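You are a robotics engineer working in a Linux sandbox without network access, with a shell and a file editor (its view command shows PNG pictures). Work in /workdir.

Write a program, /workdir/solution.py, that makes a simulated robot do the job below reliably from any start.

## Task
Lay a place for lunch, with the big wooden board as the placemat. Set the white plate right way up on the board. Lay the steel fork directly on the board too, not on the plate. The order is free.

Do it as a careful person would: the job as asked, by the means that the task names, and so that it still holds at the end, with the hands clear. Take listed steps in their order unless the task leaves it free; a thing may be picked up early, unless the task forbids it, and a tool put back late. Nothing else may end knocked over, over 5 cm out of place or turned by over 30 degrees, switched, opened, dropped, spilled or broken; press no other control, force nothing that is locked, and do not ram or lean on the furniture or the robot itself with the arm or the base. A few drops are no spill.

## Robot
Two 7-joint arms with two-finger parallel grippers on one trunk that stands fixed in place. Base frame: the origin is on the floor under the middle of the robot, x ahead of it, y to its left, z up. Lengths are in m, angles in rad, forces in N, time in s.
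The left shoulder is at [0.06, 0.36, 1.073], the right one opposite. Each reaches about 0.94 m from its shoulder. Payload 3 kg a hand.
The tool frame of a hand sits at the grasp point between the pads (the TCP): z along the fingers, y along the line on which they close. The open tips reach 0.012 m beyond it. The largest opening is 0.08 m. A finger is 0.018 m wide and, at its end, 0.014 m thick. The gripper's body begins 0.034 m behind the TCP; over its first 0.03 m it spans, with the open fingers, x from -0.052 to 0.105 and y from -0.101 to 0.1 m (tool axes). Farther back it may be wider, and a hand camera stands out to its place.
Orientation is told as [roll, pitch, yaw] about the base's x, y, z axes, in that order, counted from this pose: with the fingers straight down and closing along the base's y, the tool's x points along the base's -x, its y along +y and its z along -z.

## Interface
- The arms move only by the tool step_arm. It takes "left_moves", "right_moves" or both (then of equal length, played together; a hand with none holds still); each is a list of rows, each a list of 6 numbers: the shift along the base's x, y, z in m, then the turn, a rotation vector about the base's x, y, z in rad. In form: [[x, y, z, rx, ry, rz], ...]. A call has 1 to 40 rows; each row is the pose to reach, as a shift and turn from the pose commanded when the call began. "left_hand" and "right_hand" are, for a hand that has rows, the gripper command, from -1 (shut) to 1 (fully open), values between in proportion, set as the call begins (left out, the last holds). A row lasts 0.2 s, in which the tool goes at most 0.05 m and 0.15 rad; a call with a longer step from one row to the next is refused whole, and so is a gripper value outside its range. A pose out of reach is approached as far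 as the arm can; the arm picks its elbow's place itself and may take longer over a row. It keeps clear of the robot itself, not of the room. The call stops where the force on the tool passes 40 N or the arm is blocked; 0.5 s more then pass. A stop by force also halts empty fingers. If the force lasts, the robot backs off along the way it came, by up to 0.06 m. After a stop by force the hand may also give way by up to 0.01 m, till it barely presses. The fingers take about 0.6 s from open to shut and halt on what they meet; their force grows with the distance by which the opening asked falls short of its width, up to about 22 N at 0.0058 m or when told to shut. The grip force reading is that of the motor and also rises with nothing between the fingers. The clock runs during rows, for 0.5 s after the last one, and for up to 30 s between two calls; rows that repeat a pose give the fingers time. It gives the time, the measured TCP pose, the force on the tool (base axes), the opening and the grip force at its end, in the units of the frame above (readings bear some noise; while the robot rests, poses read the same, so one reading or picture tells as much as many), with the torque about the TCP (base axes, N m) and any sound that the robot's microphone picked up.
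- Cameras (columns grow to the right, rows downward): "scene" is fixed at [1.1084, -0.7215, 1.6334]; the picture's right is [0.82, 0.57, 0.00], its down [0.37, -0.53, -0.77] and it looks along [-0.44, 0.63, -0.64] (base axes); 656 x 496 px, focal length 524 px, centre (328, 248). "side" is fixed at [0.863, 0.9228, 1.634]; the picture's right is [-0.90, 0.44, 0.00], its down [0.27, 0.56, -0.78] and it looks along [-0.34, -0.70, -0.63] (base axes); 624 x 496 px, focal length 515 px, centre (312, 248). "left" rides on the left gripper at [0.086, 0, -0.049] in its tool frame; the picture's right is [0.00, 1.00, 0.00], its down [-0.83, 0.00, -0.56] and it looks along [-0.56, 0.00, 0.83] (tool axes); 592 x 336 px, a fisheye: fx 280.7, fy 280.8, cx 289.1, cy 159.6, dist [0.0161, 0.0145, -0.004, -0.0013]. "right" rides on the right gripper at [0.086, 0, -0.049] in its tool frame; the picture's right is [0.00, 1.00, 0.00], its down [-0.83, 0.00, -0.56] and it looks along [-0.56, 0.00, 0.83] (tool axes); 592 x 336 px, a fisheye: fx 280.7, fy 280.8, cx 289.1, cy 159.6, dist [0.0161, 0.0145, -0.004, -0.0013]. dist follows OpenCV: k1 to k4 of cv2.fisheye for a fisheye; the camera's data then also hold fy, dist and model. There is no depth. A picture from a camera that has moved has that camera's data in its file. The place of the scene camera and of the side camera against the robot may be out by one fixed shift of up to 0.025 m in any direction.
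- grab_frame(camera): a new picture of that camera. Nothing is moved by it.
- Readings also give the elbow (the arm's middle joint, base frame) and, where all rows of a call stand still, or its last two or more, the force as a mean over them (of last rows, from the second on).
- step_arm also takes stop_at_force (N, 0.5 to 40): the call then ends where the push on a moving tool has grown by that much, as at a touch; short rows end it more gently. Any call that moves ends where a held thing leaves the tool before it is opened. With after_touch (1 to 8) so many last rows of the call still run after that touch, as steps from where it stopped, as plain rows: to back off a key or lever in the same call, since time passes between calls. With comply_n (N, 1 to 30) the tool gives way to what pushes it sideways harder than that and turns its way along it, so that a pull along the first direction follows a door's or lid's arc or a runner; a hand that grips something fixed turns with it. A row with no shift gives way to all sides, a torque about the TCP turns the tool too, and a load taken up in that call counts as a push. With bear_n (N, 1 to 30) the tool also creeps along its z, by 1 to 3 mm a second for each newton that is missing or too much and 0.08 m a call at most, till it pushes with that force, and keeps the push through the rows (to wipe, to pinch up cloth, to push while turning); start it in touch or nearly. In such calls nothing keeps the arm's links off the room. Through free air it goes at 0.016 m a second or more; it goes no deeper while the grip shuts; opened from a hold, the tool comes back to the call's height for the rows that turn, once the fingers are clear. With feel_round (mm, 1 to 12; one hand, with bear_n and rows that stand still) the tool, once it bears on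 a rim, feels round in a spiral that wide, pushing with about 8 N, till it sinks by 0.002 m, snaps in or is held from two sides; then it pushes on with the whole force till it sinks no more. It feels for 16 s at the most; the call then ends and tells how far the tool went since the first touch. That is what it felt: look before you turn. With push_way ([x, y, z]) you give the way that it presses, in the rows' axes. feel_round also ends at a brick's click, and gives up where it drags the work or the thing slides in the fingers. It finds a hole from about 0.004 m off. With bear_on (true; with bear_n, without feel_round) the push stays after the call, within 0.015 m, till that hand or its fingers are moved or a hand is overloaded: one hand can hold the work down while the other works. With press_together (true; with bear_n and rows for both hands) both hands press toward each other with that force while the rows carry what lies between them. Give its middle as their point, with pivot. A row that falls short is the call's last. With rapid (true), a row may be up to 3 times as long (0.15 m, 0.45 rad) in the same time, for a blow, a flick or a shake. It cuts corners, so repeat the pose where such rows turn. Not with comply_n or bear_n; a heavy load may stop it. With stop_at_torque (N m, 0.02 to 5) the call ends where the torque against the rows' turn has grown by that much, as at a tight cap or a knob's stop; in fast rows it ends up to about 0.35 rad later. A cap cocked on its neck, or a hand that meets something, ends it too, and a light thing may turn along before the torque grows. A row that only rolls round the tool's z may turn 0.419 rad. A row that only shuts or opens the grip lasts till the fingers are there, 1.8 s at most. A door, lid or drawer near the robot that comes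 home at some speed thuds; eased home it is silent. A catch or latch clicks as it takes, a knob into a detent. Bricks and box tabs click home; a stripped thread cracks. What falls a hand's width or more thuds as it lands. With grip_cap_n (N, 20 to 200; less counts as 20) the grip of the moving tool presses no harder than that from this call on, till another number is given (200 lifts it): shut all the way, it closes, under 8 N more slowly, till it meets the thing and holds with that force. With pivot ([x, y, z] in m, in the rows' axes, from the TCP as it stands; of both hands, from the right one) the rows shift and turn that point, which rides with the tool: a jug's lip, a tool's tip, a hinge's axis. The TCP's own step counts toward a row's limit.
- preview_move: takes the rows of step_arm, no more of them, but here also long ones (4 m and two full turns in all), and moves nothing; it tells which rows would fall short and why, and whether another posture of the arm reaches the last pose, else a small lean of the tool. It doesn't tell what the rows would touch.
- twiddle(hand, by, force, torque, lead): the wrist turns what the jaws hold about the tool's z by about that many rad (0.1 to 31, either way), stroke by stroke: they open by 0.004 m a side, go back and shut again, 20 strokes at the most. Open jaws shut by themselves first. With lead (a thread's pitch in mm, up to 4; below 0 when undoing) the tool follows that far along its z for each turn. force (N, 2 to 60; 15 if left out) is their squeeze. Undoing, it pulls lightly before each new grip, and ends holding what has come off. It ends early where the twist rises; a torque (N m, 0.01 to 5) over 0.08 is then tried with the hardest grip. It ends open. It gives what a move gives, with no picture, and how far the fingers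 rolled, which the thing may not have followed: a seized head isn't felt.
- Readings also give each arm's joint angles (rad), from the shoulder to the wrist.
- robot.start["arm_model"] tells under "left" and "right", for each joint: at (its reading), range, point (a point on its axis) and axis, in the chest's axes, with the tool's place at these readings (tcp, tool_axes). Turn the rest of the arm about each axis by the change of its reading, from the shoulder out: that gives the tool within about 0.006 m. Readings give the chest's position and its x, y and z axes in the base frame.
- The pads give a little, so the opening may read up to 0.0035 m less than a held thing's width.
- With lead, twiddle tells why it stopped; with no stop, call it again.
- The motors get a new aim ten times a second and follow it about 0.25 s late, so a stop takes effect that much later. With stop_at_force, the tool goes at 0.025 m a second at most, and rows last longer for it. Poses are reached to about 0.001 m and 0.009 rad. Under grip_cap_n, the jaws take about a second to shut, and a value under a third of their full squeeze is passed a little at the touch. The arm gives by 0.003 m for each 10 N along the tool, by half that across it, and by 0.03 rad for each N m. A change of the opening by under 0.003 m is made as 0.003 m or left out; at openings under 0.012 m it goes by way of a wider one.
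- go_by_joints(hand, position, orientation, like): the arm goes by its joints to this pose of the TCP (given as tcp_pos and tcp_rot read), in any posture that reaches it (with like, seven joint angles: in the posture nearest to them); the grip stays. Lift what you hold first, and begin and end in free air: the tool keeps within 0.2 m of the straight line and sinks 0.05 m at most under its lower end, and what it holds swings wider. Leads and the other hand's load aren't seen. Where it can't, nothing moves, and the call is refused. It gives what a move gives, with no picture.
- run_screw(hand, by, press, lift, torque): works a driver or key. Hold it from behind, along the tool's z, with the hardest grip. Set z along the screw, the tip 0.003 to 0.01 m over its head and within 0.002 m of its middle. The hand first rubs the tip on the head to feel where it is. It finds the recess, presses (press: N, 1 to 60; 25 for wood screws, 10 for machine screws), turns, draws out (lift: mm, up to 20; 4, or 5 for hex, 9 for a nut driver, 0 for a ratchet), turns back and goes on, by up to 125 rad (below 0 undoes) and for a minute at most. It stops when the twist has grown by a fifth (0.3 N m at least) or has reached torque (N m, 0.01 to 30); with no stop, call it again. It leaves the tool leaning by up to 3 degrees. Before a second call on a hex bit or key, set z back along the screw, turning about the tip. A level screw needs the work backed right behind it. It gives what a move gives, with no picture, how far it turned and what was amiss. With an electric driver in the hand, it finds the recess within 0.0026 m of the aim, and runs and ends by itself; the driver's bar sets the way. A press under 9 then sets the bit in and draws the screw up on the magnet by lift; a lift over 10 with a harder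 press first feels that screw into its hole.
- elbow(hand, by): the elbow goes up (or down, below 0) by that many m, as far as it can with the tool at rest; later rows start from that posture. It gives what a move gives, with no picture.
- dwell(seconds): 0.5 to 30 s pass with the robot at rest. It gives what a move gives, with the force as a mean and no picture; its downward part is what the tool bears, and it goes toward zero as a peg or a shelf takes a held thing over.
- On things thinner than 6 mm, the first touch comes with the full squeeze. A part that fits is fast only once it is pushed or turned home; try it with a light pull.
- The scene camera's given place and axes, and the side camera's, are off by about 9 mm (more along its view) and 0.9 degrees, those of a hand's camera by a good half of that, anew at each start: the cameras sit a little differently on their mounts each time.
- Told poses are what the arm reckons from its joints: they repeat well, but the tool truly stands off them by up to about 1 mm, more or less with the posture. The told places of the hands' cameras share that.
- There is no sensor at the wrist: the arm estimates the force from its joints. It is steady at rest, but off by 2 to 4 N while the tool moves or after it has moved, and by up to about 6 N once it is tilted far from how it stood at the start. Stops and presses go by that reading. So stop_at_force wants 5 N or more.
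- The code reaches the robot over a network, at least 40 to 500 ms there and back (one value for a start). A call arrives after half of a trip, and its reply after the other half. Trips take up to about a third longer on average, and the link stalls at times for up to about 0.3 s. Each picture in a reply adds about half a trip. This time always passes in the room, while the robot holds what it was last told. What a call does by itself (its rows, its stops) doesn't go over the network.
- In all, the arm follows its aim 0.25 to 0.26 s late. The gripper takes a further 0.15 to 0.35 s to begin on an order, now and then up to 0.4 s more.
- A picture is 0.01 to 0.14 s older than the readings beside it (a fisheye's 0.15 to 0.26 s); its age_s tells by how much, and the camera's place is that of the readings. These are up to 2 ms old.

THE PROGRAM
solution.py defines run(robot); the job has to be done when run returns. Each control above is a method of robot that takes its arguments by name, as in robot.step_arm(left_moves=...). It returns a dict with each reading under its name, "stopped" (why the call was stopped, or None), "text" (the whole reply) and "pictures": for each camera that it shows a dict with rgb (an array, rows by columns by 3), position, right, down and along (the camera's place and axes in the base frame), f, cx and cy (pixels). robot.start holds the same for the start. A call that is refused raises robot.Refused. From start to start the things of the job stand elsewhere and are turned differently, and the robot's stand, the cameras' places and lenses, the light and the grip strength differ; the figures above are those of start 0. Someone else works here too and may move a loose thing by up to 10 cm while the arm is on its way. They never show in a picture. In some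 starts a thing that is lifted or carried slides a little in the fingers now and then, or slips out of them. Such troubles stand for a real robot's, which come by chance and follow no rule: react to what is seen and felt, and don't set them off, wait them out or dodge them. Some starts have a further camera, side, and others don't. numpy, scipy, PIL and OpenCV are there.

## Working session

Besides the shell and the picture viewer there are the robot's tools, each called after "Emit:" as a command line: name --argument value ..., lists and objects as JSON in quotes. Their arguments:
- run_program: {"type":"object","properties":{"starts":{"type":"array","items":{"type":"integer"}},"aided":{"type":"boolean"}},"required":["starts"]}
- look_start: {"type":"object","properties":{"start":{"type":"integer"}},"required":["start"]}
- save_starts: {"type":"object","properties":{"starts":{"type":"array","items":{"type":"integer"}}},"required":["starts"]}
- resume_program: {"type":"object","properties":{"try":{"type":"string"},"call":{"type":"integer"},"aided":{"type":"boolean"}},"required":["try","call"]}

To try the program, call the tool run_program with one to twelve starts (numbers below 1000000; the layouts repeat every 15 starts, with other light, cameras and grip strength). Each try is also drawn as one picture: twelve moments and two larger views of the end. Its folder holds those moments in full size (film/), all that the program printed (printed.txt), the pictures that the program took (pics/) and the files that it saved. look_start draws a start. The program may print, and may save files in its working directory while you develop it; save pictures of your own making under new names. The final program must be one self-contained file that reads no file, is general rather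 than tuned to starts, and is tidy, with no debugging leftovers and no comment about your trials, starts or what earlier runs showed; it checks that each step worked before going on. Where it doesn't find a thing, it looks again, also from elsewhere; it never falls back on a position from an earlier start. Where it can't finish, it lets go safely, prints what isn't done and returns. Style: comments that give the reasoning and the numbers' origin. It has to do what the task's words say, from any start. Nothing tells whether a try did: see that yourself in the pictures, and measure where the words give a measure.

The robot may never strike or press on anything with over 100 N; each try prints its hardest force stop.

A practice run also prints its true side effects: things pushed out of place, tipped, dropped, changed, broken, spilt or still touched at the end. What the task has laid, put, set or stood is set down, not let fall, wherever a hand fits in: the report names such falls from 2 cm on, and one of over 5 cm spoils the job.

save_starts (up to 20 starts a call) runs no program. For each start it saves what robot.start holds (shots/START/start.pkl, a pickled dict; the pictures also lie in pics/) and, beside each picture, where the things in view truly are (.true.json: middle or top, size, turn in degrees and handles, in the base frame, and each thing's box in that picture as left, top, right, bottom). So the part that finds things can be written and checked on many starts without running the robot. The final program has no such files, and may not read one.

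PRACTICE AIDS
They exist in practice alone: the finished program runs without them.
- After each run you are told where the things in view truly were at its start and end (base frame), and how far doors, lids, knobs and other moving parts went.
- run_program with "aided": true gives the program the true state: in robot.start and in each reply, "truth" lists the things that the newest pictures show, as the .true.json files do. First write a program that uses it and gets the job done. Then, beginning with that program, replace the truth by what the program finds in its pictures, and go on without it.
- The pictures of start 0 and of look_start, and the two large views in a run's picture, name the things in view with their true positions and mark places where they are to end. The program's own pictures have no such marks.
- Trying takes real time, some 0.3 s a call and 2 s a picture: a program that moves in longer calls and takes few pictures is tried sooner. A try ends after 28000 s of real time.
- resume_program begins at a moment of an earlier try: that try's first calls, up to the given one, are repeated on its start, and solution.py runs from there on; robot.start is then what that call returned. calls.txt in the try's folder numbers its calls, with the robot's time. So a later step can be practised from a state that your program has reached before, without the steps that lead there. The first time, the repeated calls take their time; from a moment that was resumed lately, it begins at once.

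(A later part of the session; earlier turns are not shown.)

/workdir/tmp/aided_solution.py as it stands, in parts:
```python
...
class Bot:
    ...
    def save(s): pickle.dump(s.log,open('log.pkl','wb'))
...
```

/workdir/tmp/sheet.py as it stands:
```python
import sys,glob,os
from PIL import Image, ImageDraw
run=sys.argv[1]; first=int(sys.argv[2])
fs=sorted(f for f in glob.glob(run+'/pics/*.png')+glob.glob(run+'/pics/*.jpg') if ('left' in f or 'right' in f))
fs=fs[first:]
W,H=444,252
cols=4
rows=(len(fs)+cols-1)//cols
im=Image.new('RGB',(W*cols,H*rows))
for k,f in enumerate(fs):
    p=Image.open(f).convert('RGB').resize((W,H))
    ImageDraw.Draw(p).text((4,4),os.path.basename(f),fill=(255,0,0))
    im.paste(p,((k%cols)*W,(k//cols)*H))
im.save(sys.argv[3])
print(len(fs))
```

View /workdir/tmp/sheet_a.png

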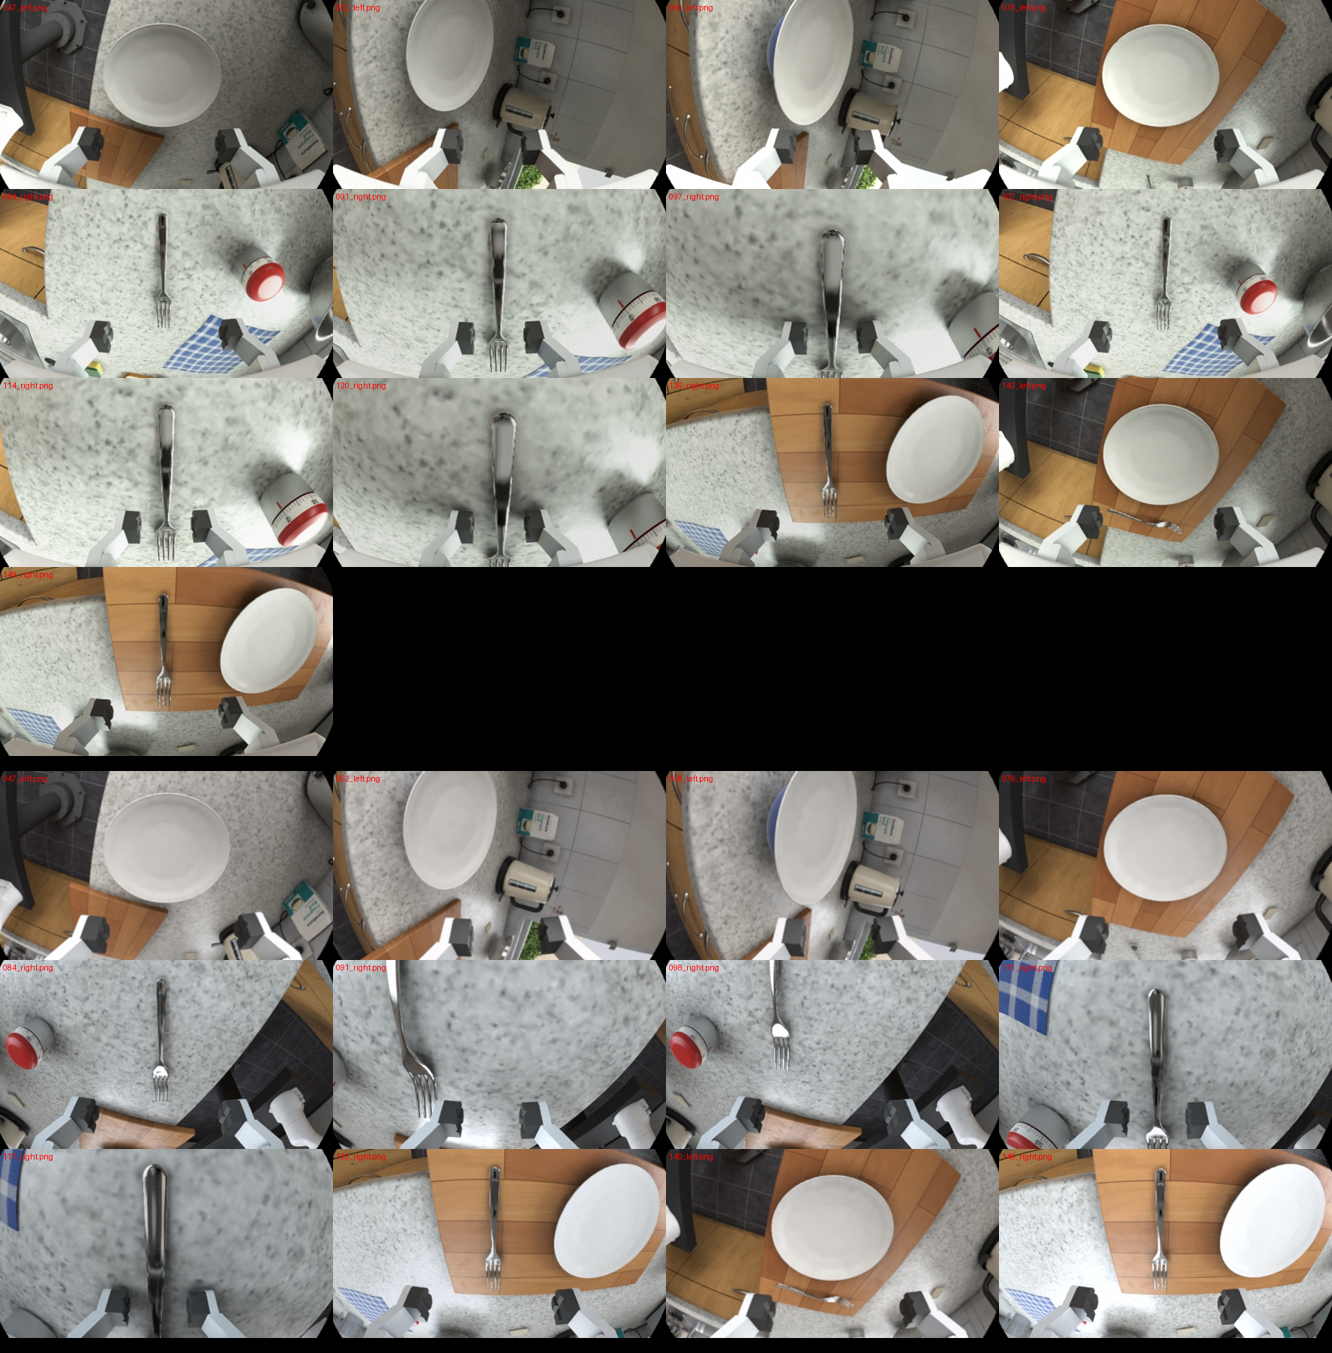

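View /workdir/tmp/sheet_b.png

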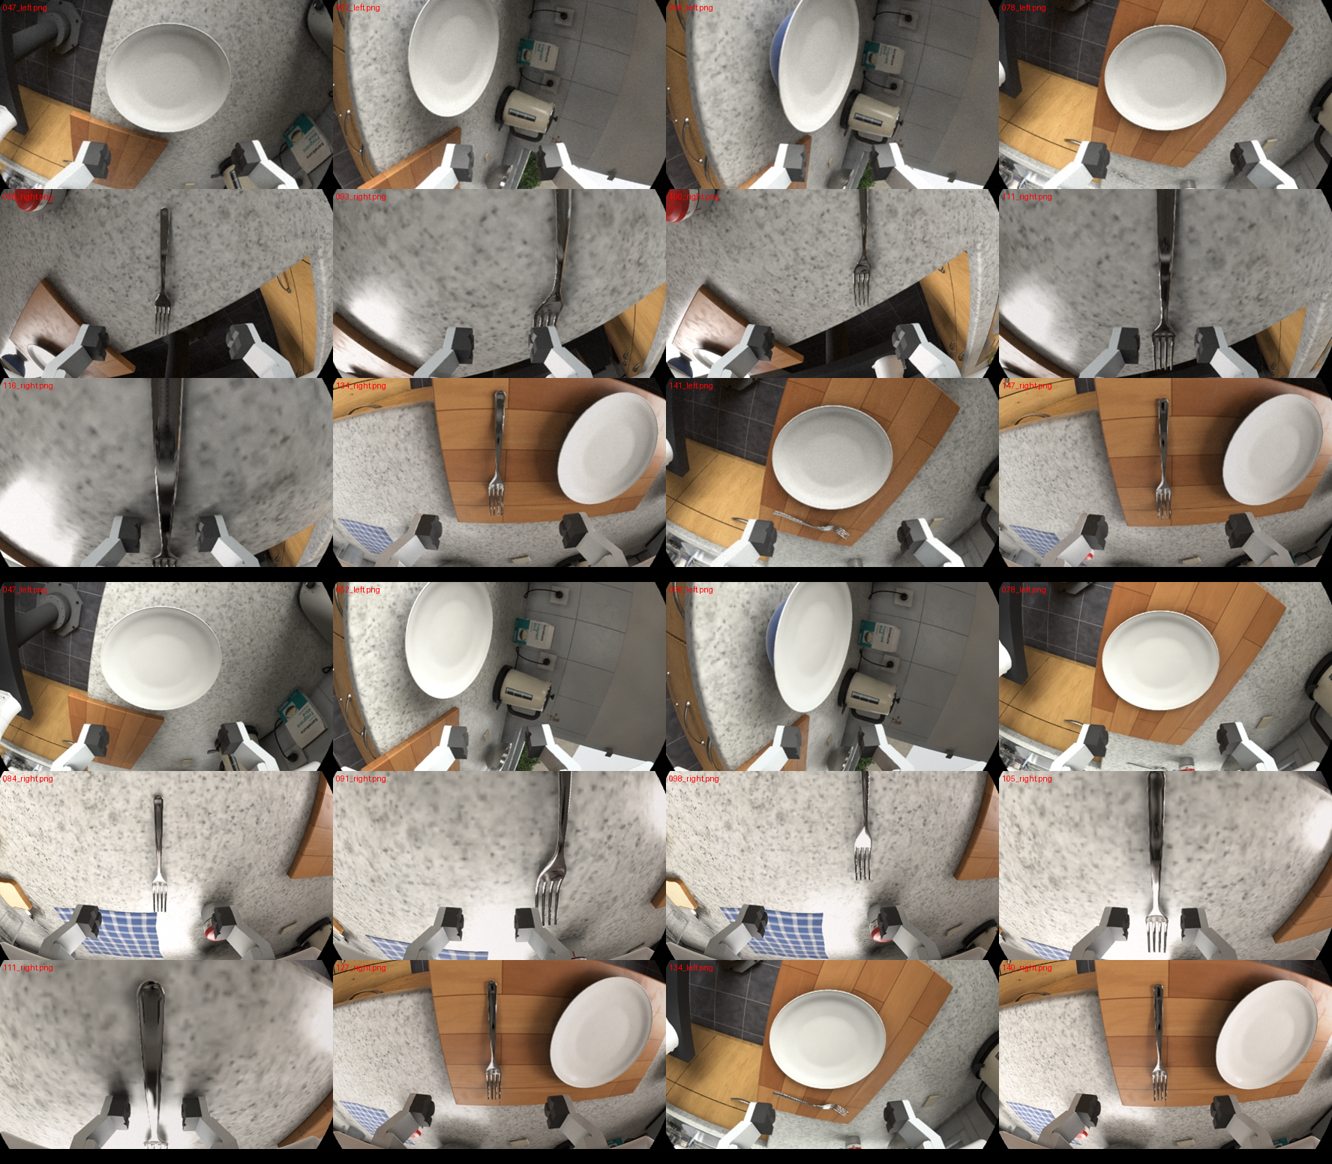

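View /workdir/tmp/sheet_c.png

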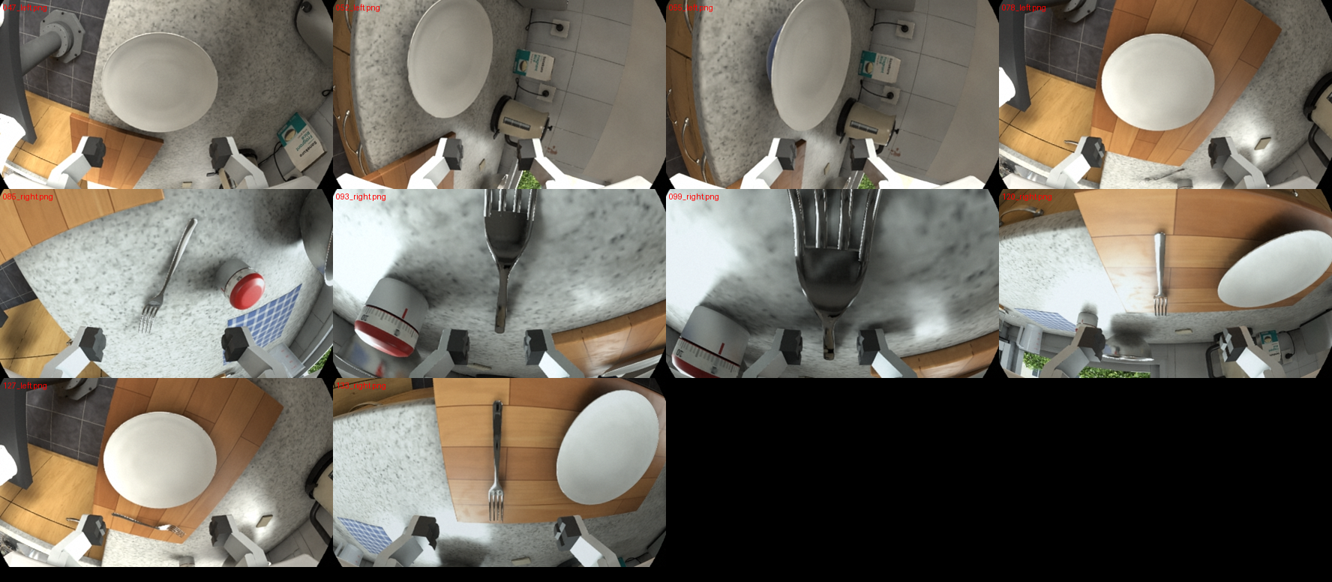

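Emit:
run_program --starts '[295,296,297,298,299,300,301,302,303,304,305,306]'

```text
start 295: the program ran to its end; ended at 212 s after 105 calls; force stops 0; side effects: none; picture: runs/028_start295/film.png
truly, at the start (base frame, m): side plate middle [0.77, 0.4, 0.982], turned 180.0 degrees; large chopping board middle [0.72, -0.035, 0.919], turned -90.0 degrees; fork middle [0.776, -0.392, 0.921], turned -1.0 degrees; dial middle [0.95, -0.4, 0.958], turned to 0.0 degrees (shut 0.0, open 355.0); kitchen timer middle [0.95, -0.4, 0.927], turned -90.0 degrees
truly, at the end (base frame, m): side plate middle [0.691, -0.005, 0.938], turned 159.0 degrees; large chopping board middle [0.72, -0.035, 0.919], turned -90.0 degrees; fork middle [0.722, -0.181, 0.939], turned 1.0 degrees; cereal bowl middle [0.77, 0.4, 0.944], turned -180.0 degrees
truly, parts that move: dial turns from 0 (shut) to 355 (open) degrees: 0 at the start, 0 to 0 on the way, 0 at the end; toaster browning dial turns from 0 (shut) to 250 (open) degrees: 100 at the start, 100 to 100 on the way, 100 at the end; toaster cancel button slides from 0 (shut) to 2 (open) mm: -0 at the start, -0 to -0 on the way, -0 at the end; toaster lever slides from 0 (shut) to 76 (open) mm: -0 at the start, -0 to -0 on the way, -0 at the end; shallow drawer slides from 0 (shut) to 370 (open) mm: 0 at the start, 0 to 0 on the way, 0 at the end
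The plate lies on the board.
The fork lies on the board.

start 296: the program ran to its end; ended at 176 s after 106 calls; force stops 0; side effects: none; picture: runs/028_start296/film.png
truly, at the start (base frame, m): side plate middle [0.77, 0.4, 0.982], turned -180.0 degrees; large chopping board middle [0.72, -0.035, 0.919], turned -90.0 degrees; fork middle [0.763, -0.508, 0.921], turned -46.0 degrees; cereal bowl middle [0.77, 0.4, 0.944], turned -180.0 degrees; dial middle [0.95, -0.4, 0.958], turned to 0.0 degrees (shut 0.0, open 355.0); kitchen timer middle [0.95, -0.4, 0.927], turned -90.0 degrees
truly, at the end (base frame, m): side plate middle [0.691, -0.003, 0.938], turned 159.0 degrees; large chopping board middle [0.72, -0.035, 0.919], turned -90.0 degrees; fork middle [0.722, -0.181, 0.939], turned 0.0 degrees; cereal bowl middle [0.77, 0.4, 0.944], turned -180.0 degrees
truly, parts that move: dial turns from 0 (shut) to 355 (open) degrees: 0 at the start, 0 to 0 on the way, 0 at the end; toaster browning dial turns from 0 (shut) to 250 (open) degrees: 100 at the start, 100 to 100 on the way, 100 at the end; toaster cancel button slides from 0 (shut) to 2 (open) mm: -0 at the start, -0 to -0 on the way, -0 at the end; toaster lever slides from 0 (shut) to 76 (open) mm: -0 at the start, -0 to -0 on the way, -0 at the end; shallow drawer slides from 0 (shut) to 370 (open) mm: 0 at the start, 0 to 0 on the way, 0 at the end
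The plate lies on the board.
The fork lies on the board.

start 297: the program ran to its end; ended at 220 s after 110 calls; force stops 0; side effects: none; picture: runs/028_start297/film.png
truly, at the start (base frame, m): side plate middle [0.77, 0.35, 0.982], turned -180.0 degrees; large chopping board middle [0.72, -0.085, 0.919], turned -90.0 degrees; fork middle [0.779, -0.52, 0.921], turned -114.0 degrees; cereal bowl middle [0.77, 0.35, 0.944], turned -180.0 degrees; dial middle [0.95, -0.45, 0.958], turned to 0.0 degrees (shut 0.0, open 355.0)
truly, at the end (base frame, m): side plate middle [0.69, -0.052, 0.938], turned 164.0 degrees; large chopping board middle [0.72, -0.085, 0.919], turned -90.0 degrees; fork middle [0.721, -0.231, 0.939], turned 3.0 degrees; cereal bowl middle [0.77, 0.35, 0.944], turned -180.0 degrees
truly, parts that move: dial turns from 0 (shut) to 355 (open) degrees: 0 at the start, 0 to 0 on the way, 0 at the end; toaster browning dial turns from 0 (shut) to 250 (open) degrees: 100 at the start, 100 to 100 on the way, 100 at the end; toaster cancel button slides from 0 (shut) to 2 (open) mm: -0 at the start, -0 to -0 on the way, -0 at the end; toaster lever slides from 0 (shut) to 76 (open) mm: -0 at the start, -0 to -0 on the way, -0 at the end; shallow drawer slides from 0 (shut) to 370 (open) mm: 0 at the start, 0 to 0 on the way, 0 at the end
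The plate lies on the board.
The fork lies on the board.

start 298: the program ran to its end; ended at 198 s after 125 calls; force stops 0; side effects: none; picture: runs/028_start298/film.png
truly, at the start (base frame, m): side plate middle [0.72, 0.35, 0.982], turned -180.0 degrees; large chopping board middle [0.67, -0.085, 0.919], turned -90.0 degrees; fork middle [0.801, -0.547, 0.921], turned -80.0 degrees; cereal bowl middle [0.72, 0.35, 0.944], turned -180.0 degrees; shallow drawer middle [0.791, 0.085, 0.775], slid to 0.0 (shut 0.0, open 0.37)
truly, at the end (base frame, m): side plate middle [0.64, -0.054, 0.938], turned 164.0 degrees; large chopping board middle [0.67, -0.085, 0.919], turned -90.0 degrees; fork middle [0.675, -0.231, 0.939], turned 0.0 degrees; cereal bowl middle [0.72, 0.35, 0.944], turned 180.0 degrees
truly, parts that move: shallow drawer slides from 0 (shut) to 370 (open) mm: 0 at the start, 0 to 0 on the way, 0 at the end; toaster browning dial turns from 0 (shut) to 250 (open) degrees: 100 at the start, 100 to 100 on the way, 100 at the end; toaster cancel button slides from 0 (shut) to 2 (open) mm: -0 at the start, -0 to -0 on the way, -0 at the end; toaster lever slides from 0 (shut) to 76 (open) mm: -0 at the start, -0 to -0 on the way, -0 at the end; dial turns from 0 (shut) to 355 (open) degrees: 0 at the start, 0 to 0 on the way, 0 at the end
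The plate lies on the board.
The fork lies on the board.

start 299: the program ran to its end; ended at 174 s after 107 calls; force stops 0; side effects: none; picture: runs/028_start299/film.png
truly, at the start (base frame, m): side plate middle [0.82, 0.35, 0.982], turned 180.0 degrees; large chopping board middle [0.77, -0.085, 0.919], turned -90.0 degrees; fork middle [0.706, -0.427, 0.921], turned 85.0 degrees; cereal bowl middle [0.82, 0.35, 0.944], turned 180.0 degrees
truly, at the end (base frame, m): side plate middle [0.739, -0.056, 0.938], turned 164.0 degrees; large chopping board middle [0.77, -0.085, 0.919], turned -90.0 degrees; fork middle [0.761, -0.234, 0.939], turned 0.0 degrees; cereal bowl middle [0.82, 0.35, 0.944], turned 180.0 degrees
truly, parts that move: toaster browning dial turns from 0 (shut) to 250 (open) degrees: 100 at the start, 100 to 100 on the way, 100 at the end; toaster cancel button slides from 0 (shut) to 2 (open) mm: -0 at the start, -0 to -0 on the way, -0 at the end; dial turns from 0 (shut) to 355 (open) degrees: 0 at the start, 0 to 0 on the way, 0 at the end; shallow drawer slides from 0 (shut) to 370 (open) mm: 0 at the start, 0 to 0 on the way, 0 at the end; food cupboard door turns from 0 (shut) to 98 (open) degrees: 0 at the start, 0 to 0 on the way, 0 at the end
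The plate lies on the board.
The fork lies on the board.

start 300: the program ran to its end; ended at 207 s after 118 calls; force stops 0; side effects: none; picture: runs/028_start300/film.png
truly, at the start (base frame, m): side plate middle [0.82, 0.4, 0.982], turned -180.0 degrees; large chopping board middle [0.77, -0.035, 0.919], turned -90.0 degrees; fork middle [0.782, -0.449, 0.921], turned -50.0 degrees; dial middle [1.0, -0.4, 0.958], turned to 0.0 degrees (shut 0.0, open 355.0); kitchen timer middle [1.0, -0.4, 0.927], turned -90.0 degrees
truly, at the end (base frame, m): side plate middle [0.74, -0.004, 0.938], turned 161.0 degrees; large chopping board middle [0.77, -0.035, 0.919], turned -90.0 degrees; fork middle [0.759, -0.186, 0.939], turned -2.0 degrees; cereal bowl middle [0.82, 0.4, 0.944], turned -180.0 degrees
truly, parts that move: dial turns from 0 (shut) to 355 (open) degrees: 0 at the start, 0 to 0 on the way, 0 at the end; toaster browning dial turns from 0 (shut) to 250 (open) degrees: 100 at the start, 100 to 100 on the way, 100 at the end; toaster cancel button slides from 0 (shut) to 2 (open) mm: -0 at the start, -0 to -0 on the way, -0 at the end; shallow drawer slides from 0 (shut) to 370 (open) mm: 0 at the start, 0 to 0 on the way, 0 at the end
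The plate lies on the board.
The fork lies on the board.

start 301: the program ran to its end; ended at 177 s after 105 calls; force stops 0; side effects: none; picture: runs/028_start301/film.png
truly, at the start (base frame, m): side plate middle [0.72, 0.3, 0.982], turned -180.0 degrees; large chopping board middle [0.67, -0.135, 0.919], turned -90.0 degrees; fork middle [0.774, -0.525, 0.921], turned -64.0 degrees; cereal bowl middle [0.72, 0.3, 0.944], turned -180.0 degrees
truly, at the end (base frame, m): side plate middle [0.641, -0.104, 0.938], turned 168.0 degrees; large chopping board middle [0.67, -0.135, 0.919], turned -90.0 degrees; fork middle [0.674, -0.281, 0.939], turned 1.0 degrees; cereal bowl middle [0.72, 0.3, 0.944], turned -180.0 degrees
truly, parts that move: toaster browning dial turns from 0 (shut) to 250 (open) degrees: 100 at the start, 100 to 100 on the way, 100 at the end; toaster cancel button slides from 0 (shut) to 2 (open) mm: -0 at the start, -0 to -0 on the way, -0 at the end; toaster lever slides from 0 (shut) to 76 (open) mm: -0 at the start, -0 to -0 on the way, -0 at the end; dial turns from 0 (shut) to 355 (open) degrees: 0 at the start, 0 to 0 on the way, 0 at the end; shallow drawer slides from 0 (shut) to 370 (open) mm: 0 at the start, 0 to 0 on the way, 0 at the end
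The plate lies on the board.
The fork lies on the board.

start 302: the program ran to its end; ended at 331 s after 236 calls; force stops 0; side effects: none; picture: runs/028_start302/film.png
truly, at the start (base frame, m): side plate middle [0.77, 0.35, 0.982], turned -180.0 degrees; large chopping board middle [0.72, -0.085, 0.919], turned -90.0 degrees; fork middle [0.834, -0.53, 0.921], turned -65.0 degrees
truly, at the end (base frame, m): side plate middle [0.69, -0.051, 0.938], turned 164.0 degrees; large chopping board middle [0.72, -0.085, 0.919], turned -90.0 degrees; fork middle [0.718, -0.232, 0.939], turned -1.0 degrees; cereal bowl middle [0.77, 0.35, 0.944], turned -180.0 degrees
truly, parts that move: toaster browning dial turns from 0 (shut) to 250 (open) degrees: 100 at the start, 100 to 100 on the way, 100 at the end; toaster cancel button slides from 0 (shut) to 2 (open) mm: -0 at the start, -0 to -0 on the way, -0 at the end; toaster lever slides from 0 (shut) to 76 (open) mm: -0 at the start, -0 to -0 on the way, -0 at the end; dial turns from 0 (shut) to 355 (open) degrees: 0 at the start, 0 to 0 on the way, 0 at the end; shallow drawer slides from 0 (shut) to 370 (open) mm: 0 at the start, 0 to 0 on the way, 0 at the end
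The plate lies on the board.
The fork lies on the board.

start 303: the program ran to its end; ended at 587 s after 277 calls; force stops 0; side effects: cereal bowl was pushed out of place; picture: runs/028_start303/film.png
truly, at the start (base frame, m): side plate middle [0.77, 0.35, 0.982], turned -180.0 degrees; large chopping board middle [0.72, -0.085, 0.919], turned -90.0 degrees; fork middle [0.688, -0.533, 0.921], turned 61.0 degrees; cereal bowl middle [0.77, 0.35, 0.944], turned -180.0 degrees
truly, at the end (base frame, m): side plate middle [0.69, -0.053, 0.938], turned 164.0 degrees; large chopping board middle [0.72, -0.085, 0.919], turned -90.0 degrees; fork middle [0.72, -0.232, 0.939], turned 0.0 degrees; cereal bowl middle [0.787, 0.211, 0.944], turned -175.0 degrees
truly, parts that move: toaster browning dial turns from 0 (shut) to 250 (open) degrees: 100 at the start, 100 to 100 on the way, 100 at the end; toaster cancel button slides from 0 (shut) to 2 (open) mm: -0 at the start, -0 to -0 on the way, -0 at the end; toaster lever slides from 0 (shut) to 76 (open) mm: -0 at the start, -0 to -0 on the way, -0 at the end; dial turns from 0 (shut) to 355 (open) degrees: 0 at the start, 0 to 0 on the way, 0 at the end; shallow drawer slides from 0 (shut) to 370 (open) mm: 0 at the start, 0 to 0 on the way, 0 at the end; kettle switch turns from 0 (shut) to 14 (open) degrees: 0 at the start, 0 to 0 on the way, 0 at the end; kettle lid turns from 0 (shut) to 82 (open) degrees: -0 at the start, -0 to -0 on the way, -0 at the end; food cupboard door turns from 0 (shut) to 98 (open) degrees: 0 at the start, 0 to 0 on the way, 0 at the end
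The plate lies on the board.
The fork lies on the board.

start 304: the program ran to its end; ended at 189 s after 106 calls; force stops 0; side effects: none; picture: runs/028_start304/film.png
truly, at the start (base frame, m): side plate middle [0.77, 0.35, 0.982], turned 180.0 degrees; large chopping board middle [0.72, -0.085, 0.919], turned -90.0 degrees; fork middle [0.755, -0.504, 0.921], turned 113.0 degrees; cereal bowl middle [0.77, 0.35, 0.944], turned 180.0 degrees
truly, at the end (base frame, m): side plate middle [0.691, -0.054, 0.938], turned 164.0 degrees; large chopping board middle [0.72, -0.085, 0.919], turned -90.0 degrees; fork middle [0.717, -0.232, 0.939], turned 2.0 degrees; cereal bowl middle [0.77, 0.35, 0.944], turned -180.0 degrees
truly, parts that move: toaster browning dial turns from 0 (shut) to 250 (open) degrees: 100 at the start, 100 to 100 on the way, 100 at the end; toaster cancel button slides from 0 (shut) to 2 (open) mm: -0 at the start, -0 to -0 on the way, -0 at the end; toaster lever slides from 0 (shut) to 76 (open) mm: -0 at the start, -0 to -0 on the way, -0 at the end; dial turns from 0 (shut) to 355 (open) degrees: 0 at the start, 0 to 0 on the way, 0 at the end; shallow drawer slides from 0 (shut) to 370 (open) mm: 0 at the start, 0 to 0 on the way, 0 at the end
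The plate lies on the board.
The fork lies on the board.

start 305: the program ran to its end; ended at 202 s after 105 calls; force stops 0; side effects: none; picture: runs/028_start305/film.png
truly, at the start (base frame, m): side plate middle [0.72, 0.4, 0.982], turned -180.0 degrees; large chopping board middle [0.67, -0.035, 0.919], turned -90.0 degrees; fork middle [0.65, -0.467, 0.921], turned 138.0 degrees; cereal bowl middle [0.72, 0.4, 0.944], turned -180.0 degrees
truly, at the end (base frame, m): side plate middle [0.639, -0.004, 0.938], turned 159.0 degrees; large chopping board middle [0.67, -0.035, 0.919], turned -90.0 degrees; fork middle [0.667, -0.184, 0.939], turned 0.0 degrees; cereal bowl middle [0.72, 0.4, 0.944], turned -180.0 degrees
truly, parts that move: toaster browning dial turns from 0 (shut) to 250 (open) degrees: 100 at the start, 100 to 100 on the way, 100 at the end; kettle switch turns from 0 (shut) to 14 (open) degrees: 0 at the start, 0 to 0 on the way, 0 at the end; kettle lid turns from 0 (shut) to 82 (open) degrees: -0 at the start, -0 to -0 on the way, -0 at the end; toaster cancel button slides from 0 (shut) to 2 (open) mm: -0 at the start, -0 to -0 on the way, -0 at the end; toaster lever slides from 0 (shut) to 76 (open) mm: -0 at the start, -0 to -0 on the way, -0 at the end; dial turns from 0 (shut) to 355 (open) degrees: 0 at the start, 0 to 0 on the way, 0 at the end; shallow drawer slides from 0 (shut) to 370 (open) mm: 0 at the start, 0 to 0 on the way, 0 at the end
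The plate lies on the board.
The fork lies on the board.

start 306: the program ran to its end; ended at 179 s after 105 calls; force stops 0; side effects: none; picture: runs/028_start306/film.png
truly, at the start (base frame, m): side plate middle [0.77, 0.35, 0.982], turned -180.0 degrees; large chopping board middle [0.72, -0.085, 0.919], turned -90.0 degrees; fork middle [0.829, -0.563, 0.921], turned 0.0 degrees; cereal bowl middle [0.77, 0.35, 0.944], turned -180.0 degrees; shallow drawer middle [0.841, 0.085, 0.775], slid to 0.0 (shut 0.0, open 0.37)
truly, at the end (base frame, m): side plate middle [0.689, -0.054, 0.938], turned 165.0 degrees; large chopping board middle [0.72, -0.085, 0.919], turned -90.0 degrees; fork middle [0.713, -0.234, 0.939], turned 0.0 degrees; cereal bowl middle [0.77, 0.35, 0.944], turned -179.0 degrees
truly, parts that move: shallow drawer slides from 0 (shut) to 370 (open) mm: 0 at the start, 0 to 0 on the way, 0 at the end; toaster browning dial turns from 0 (shut) to 250 (open) degrees: 100 at the start, 100 to 100 on the way, 100 at the end; toaster cancel button slides from 0 (shut) to 2 (open) mm: -0 at the start, -0 to -0 on the way, -0 at the end; toaster lever slides from 0 (shut) to 76 (open) mm: -0 at the start, -0 to -0 on the way, -0 at the end; dial turns from 0 (shut) to 355 (open) degrees: 0 at the start, 0 to 0 on the way, 0 at the end
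The plate lies on the board.
The fork lies on the board.
```

View /workdir/runs/028_start303/film.png

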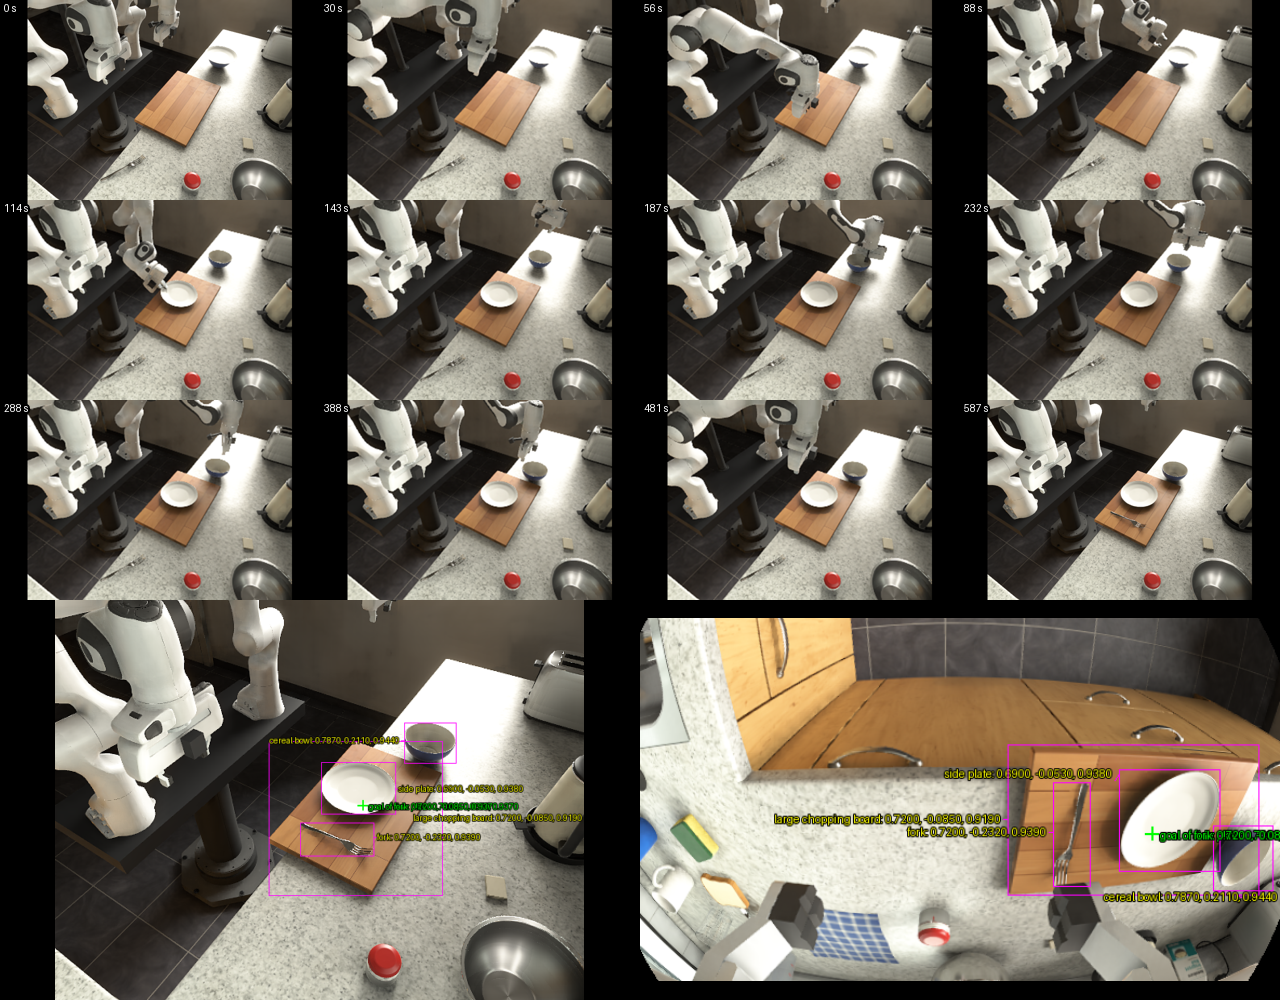

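```bash
cd /workdir; python3 tmp/sheet.py runs/028_start303 8 tmp/sheet_303.png; python3 tmp/sheet.py runs/028_start302 8 tmp/sheet_302.png; awk '{printf "%s:%s:%s ", $1,$2,substr($4,1,4)}' runs/028_start303/calls.txt | fold -w 200; cat dev.sh; ls; ls tmp | head -80
```

```text
44
30
1:0.2:prev 2:2.3:step 3:3.8:dwel 4:4.2:grab 5:4.8:prev 6:8.5:step 7:10.0:dwel 8:10.4:grab 9:11.0:prev 10:16.5:step 11:18.1:step 12:19.5:dwel 13:19.9:grab 14:25.1:step 15:25.5:prev 16:27.7:step 17:29.1
:dwel 18:29.6:grab 19:30.1:prev 20:33.9:step 21:35.3:dwel 22:35.8:grab 23:36.4:prev 24:41.9:step 25:43.4:step 26:44.8:dwel 27:45.2:grab 28:50.5:step 29:54.4:step 30:55.9:step 31:59.3:step 32:61.3:step
 33:69.9:step 34:72.6:step 35:73.0:prev 36:76.3:step 37:77.6:dwel 38:78.0:grab 39:82.4:go_b 40:83.9:step 41:85.3:dwel 42:85.7:grab 43:88.2:step 44:89.6:dwel 45:90.0:grab 46:94.5:step 47:97.3:step 48:1
00.0:step 49:102.5:step 50:105.7:step 51:109.0:step 52:110.7:step 53:113.7:step 54:115.7:step 55:117.7:step 56:120.5:step 57:122.0:dwel 58:124.2:step 59:124.6:prev 60:128.2:step 61:129.6:dwel 62:130.0
:grab 63:131.6:prev 64:134.5:step 65:135.9:dwel 66:136.3:grab 67:136.9:prev 68:140.6:step 69:142.2:dwel 70:142.7:grab 71:143.3:prev 72:148.8:step 73:150.4:step 74:151.8:dwel 75:152.1:grab 76:153.3:pre
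v 77:157.2:step 78:158.6:dwel 79:159.0:grab 80:162.0:prev 81:165.4:step 82:167.2:step 83:170.6:step 84:178.7:step 85:186.9:step 86:188.6:step 87:189.0:prev 88:192.6:step 89:194.0:dwel 90:194.4:grab 91
:197.6:prev 92:200.3:step 93:201.7:dwel 94:202.1:grab 95:202.8:prev 96:206.6:step 97:208.0:dwel 98:208.5:grab 99:209.1:prev 100:214.6:step 101:216.2:step 102:217.6:dwel 103:218.0:grab 104:219.2:prev 1
05:223.2:step 106:224.7:dwel 107:225.1:grab 108:228.3:prev 109:231.8:step 110:233.5:step 111:236.9:step 112:245.0:step 113:253.2:step 114:254.9:step 115:255.3:prev 116:258.8:step 117:260.2:dwel 118:26
0.6:grab 119:263.7:prev 120:266.0:step 121:267.4:dwel 122:267.9:grab 123:268.5:prev 124:272.2:step 125:273.6:dwel 126:273.9:grab 127:274.5:prev 128:280.1:step 129:281.4:step 130:282.7:dwel 131:283.2:g
rab 132:284.3:prev 133:288.4:step 134:289.9:dwel 135:290.3:grab 136:293.4:prev 137:296.6:step 138:298.3:step 139:300.5:step 140:302.1:step 141:310.2:step 142:318.4:step 143:320.2:step 144:320.6:prev 1
45:323.9:step 146:325.3:dwel 147:325.7:grab 148:328.9:prev 149:331.3:step 150:332.7:dwel 151:333.1:grab 152:333.7:prev 153:337.5:step 154:338.9:dwel 155:339.3:grab 156:339.9:prev 157:345.4:step 158:34
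6.9:step 159:348.4:dwel 160:348.8:grab 161:349.9:prev 162:353.6:step 163:354.9:dwel 164:355.4:grab 165:358.2:prev 166:361.9:step 167:363.7:step 168:365.9:step 169:374.1:step 170:382.2:step 171:383.9:s
tep 172:384.4:prev 173:388.1:step 174:389.5:dwel 175:389.9:grab 176:392.9:prev 177:394.8:step 178:396.1:dwel 179:396.6:grab 180:399.6:prev 181:402.4:step 182:403.8:dwel 183:404.2:grab 184:407.1:prev 1
85:409.6:step 186:411.1:dwel 187:411.6:grab 188:414.4:prev 189:418.4:step 190:419.8:dwel 191:420.3:grab 192:422.9:prev 193:428.4:step 194:429.7:step 195:431.1:dwel 196:431.5:grab 197:434.3:prev 198:43
7.8:step 199:439.3:dwel 200:439.7:grab 201:442.6:prev 202:444.6:step 203:446.0:dwel 204:446.5:grab 205:449.2:prev 206:451.5:step 207:452.9:dwel 208:453.3:grab 209:456.2:prev 210:458.2:step 211:459.6:d
wel 212:460.1:grab 213:462.9:prev 214:465.8:step 215:467.2:dwel 216:467.6:grab 217:473.0:step 218:473.4:prev 219:476.1:step 220:477.5:dwel 221:477.9:grab 222:480.8:prev 223:484.6:step 224:486.0:dwel 2
25:486.4:grab 226:489.2:prev 227:494.8:step 228:496.1:step 229:497.5:dwel 230:497.9:grab 231:501.0:prev 232:504.5:step 233:506.0:dwel 234:506.4:grab 235:509.4:prev 236:512.3:step 237:513.8:dwel 238:51
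4.2:grab 239:517.7:prev 240:518.1:prev 241:519.9:step 242:521.5:step 243:522.9:dwel 244:523.3:grab 245:525.3:step 246:527.9:step 247:529.2:step 248:530.7:dwel 249:531.1:grab 250:533.9:step 251:536.2:s
tep 252:539.1:step 253:541.4:step 254:542.9:step 255:545.0:step 256:546.3:step 257:548.6:step 258:550.0:dwel 259:551.7:step 260:553.0:step 261:553.4:prev 262:555.3:step 263:556.7:dwel 264:557.2:grab 2
65:561.2:step 266:564.3:step 267:564.7:prev 268:568.2:step 269:569.6:dwel 270:570.1:grab 271:574.7:step 272:575.2:prev 273:578.0:step 274:579.5:dwel 275:580.0:grab 276:583.8:step 277:586.8:step #!/bin/sh
cat main.py devtail.py "$@" > solution.py && python -c "import solution"
brief.py
data.py
dev.sh
devtail.py
fsum.py
geo.py
kin.py
lib0.py
main.py
mont.py
off.py
pics
runs
see1.py
see2.py
shots
solution.py
start0
summ.py
t1.py
t10.py
t11.py
t12.py
t13.py
t14.py
t15.py
t16.py
t17.py
t2.py
t20.py
t21.py
t22.py
t23.py
t24.py
t25.py
t26.py
t27.py
t28.py
t29.py
t3.py
t30.py
t4.py
t5.py
t6.py
t7.py
t8.py
t9.py
tmp
x_dropfork.py
x_dropplate.py
x_lock.py
x_shallow.py
a.png
aided_solution.py
b.png
c.png
m.png
main_v1.py
main_v2.py
main_v3.py
main_v4.py
main_v5.py
main_v6.py
main_v7.py
main_v8.py
main_v9.py
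mounts.pkl
o3
sheet.py
sheet_283.png
sheet_287.png
sheet_289.png
sheet_291.png
sheet_292.png
sheet_293.png
sheet_294.png
sheet_302.png
sheet_303.png
sheet_a.png
sheet_b.png
sheet_c.png
```

```bash
cd /workdir; python3 - <<'E'
import glob,os
from PIL import Image, ImageDraw
fs=sorted(f for f in glob.glob('runs/028_start303/pics/*.png') if ('left' in f or 'right' in f))
fs=fs[2:8]+fs[11:17]
W,H=532,302
im=Image.new('RGB',(W*3,H*4))
for k,f in enumerate(fs):
    p=Image.open(f).convert('RGB').resize((W,H))
    ImageDraw.Draw(p).text((4,4),os.path.basename(f),fill=(255,0,0))
    im.paste(p,((k%3)*W,(k//3)*H))
im.save('tmp/a.png')
E
cat devtail.py; cat off.py; ls shots | wc -l; cat data.py | head -60
```

```text
# ---- development wrapper
import sys, pickle, time, traceback
np.set_printoptions(precision=4, suppress=True, linewidth=170)
_out = []; _pics = []
def _fmt(v):
    if isinstance(v,(Board,Plate,Fork)): return f"{type(v).__name__}({v.middle} {np.round(getattr(v,'yaw',None) if hasattr(v,'yaw') else v.lean,3)} s={v.score:.2f})"
    if isinstance(v,np.ndarray) and v.size>9: return f"array{v.shape}"
    return str(v)
def _trace(owner,name,extra=None,label=None):
    f=owner[name] if isinstance(owner,dict) else getattr(owner,name)
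    def g(*a,**k):
        r=f(*a,**k)
        if not(name=='fit_fork' and k.get('whole',True)) and not(name=='fit_plate' and sys._getframe(1).f_code.co_name=='<genexpr>'): _out.append(f"  {label or name} -> {_fmt(r)} {extra(*a,**k) if extra else ''}")
        return r
    owner.__setitem__(name,g) if isinstance(owner,dict) else setattr(owner,name,g)
for _n in('spot_board','fit_board','spot_plate','measure_plate','fit_plate','spot_fork','fit_fork','spot_timer','spot_counter_front','spot_new_streak'): _trace(globals(),_n)
_trace(globals(),'fit_mount',lambda m,mount,*a:f"{len(m)} pairs {mount}")
for _c in (PlateErrand,ForkErrand):
    for _n in ('pick','place','in_place'): _trace(_c,_n,None,_n+'_'+_c.name)
_trace(Counter,'board_moved'); _trace(Arm,'draw',None,'draw_it')
PlateErrand.spot=staticmethod(spot_plate); ForkErrand.spot=staticmethod(spot_fork)
_trace(Arm,'touch_down',lambda s,z,*a:f"due {z:.4f} at {s.position[2]:.4f}")
class _Spy:
    def __init__(s,r): s.r=r; s.start=r.start; s.Refused=r.Refused; s.last=r.start; s.n=0
    def __getattr__(s,name):
        def g(**k):
            rep=getattr(s.r,name)(**k); s.n+=1
            if name=='grab_frame':
                c=k['camera']; _pics.append(dict(cam=c,pic=rep['pictures'][c],opening=s.last.get(c+'_grip_width'),truth=rep.get('truth'),n=s.n)); _out.append(f"{s.n} picture {len(_pics)-1} {c}")
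            elif name=='preview_move':
                if 'every row' not in rep['text']: _out.append(f"{s.n} preview: {rep['text'][:150]}")
            elif name=='dwell': s.last=rep
            else:
                s.last=rep; h=k.get('hand') or ('left' if 'left_moves' in k else 'right')
                _out.append(f"{s.n} t={rep['clock']:.0f} {h} {rep[h+'_tcp_pos']} {rep[h+'_tcp_rot']} w={rep[h+'_grip_width']} F={rep[h+'_wrist_force']} "+(str(rep[h+'_joint angles']) if name!='step_arm' or abs(rep[h+'_tcp_rot'][0])>0.8 else '')+f" q4={rep[h+'_joint angles'][3]} G={rep[h+'_grasp_force']} "+((rep['stopped'] or '')[:60] if 'as was asked' in (rep['stopped'] or '') else (rep['stopped'] or '')[:400])+(' REACH' if 'out of reach' in rep['text'] else '')+str(rep.get('sound','') or ''))
                if rep['stopped'] and 'as was asked' not in rep['stopped']:
                    _out.append('STOP '+rep['text'].replace('\n','; ')[:900]); s.grab_frame(camera=h); s.grab_frame(camera='scene')
            return rep
        return g
_run=run
def run(robot):
    try: _run(_Spy(robot))
    except Exception: print(traceback.format_exc()[-900:]); _out.append(traceback.format_exc())
    finally:
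        open('out.txt','w').write('\n'.join(_out)+'\n'); pickle.dump(_pics,open('log.pkl','wb'))
import pickle,glob,itertools,numpy as np,importlib
import main as M
np.set_printoptions(precision=4, suppress=True, linewidth=170)
def load(d,z=0.91):
    L=pickle.load(open(d+'/log.pkl','rb'))
    mounts={'left':np.zeros(6),'right':np.zeros(6)}
    V=[M.View(e['pic'],mounts[e['cam']],e['opening'] if e['opening'] is not None else 0.08) if e['cam'] in mounts else None for e in L]
    matches={}
    for h in mounts:
        vs=[v for v,e in zip(V,L) if e['cam']==h][:3]
        if len(vs)<3: continue
        for reach in (0.025,0.006):
            matches[h]=[m for a,b in itertools.combinations(vs,2) for m in M.match_speckles(a,b,z,reach)]
            M.fit_mount(matches[h],mounts[h],z,1e-5)
    return L,V,mounts,matches
BX={}
def truth(d):
    import re
    s=int(d.split('start')[1])%15
    return s
20
import pickle,glob,numpy as np
from lib0 import *
def logs(pat='runs/00[45]_*'):
    for d in sorted(glob.glob(pat)):
        yield d.split('/')[1], pickle.load(open(d+'/log.pkl','rb'))
def T(e,name):
    for t in e['truth'] or []:
        if t['name']==name: return t
def pose(e,h):
    s=e['state']; return np.array(s[h+'_tcp_pos']), Rot.from_euler('xyz', s[h+'_tcp_rot']).as_matrix() @ R0
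def views(L,M,tags,mounts):
    return [M.View(e['cam'],e['pic'],mounts[e['cam']],e['state'].get(e['cam']+'_grip_width')) for t in tags for e in [x for x in L if x['tag']==t][:1]]
```

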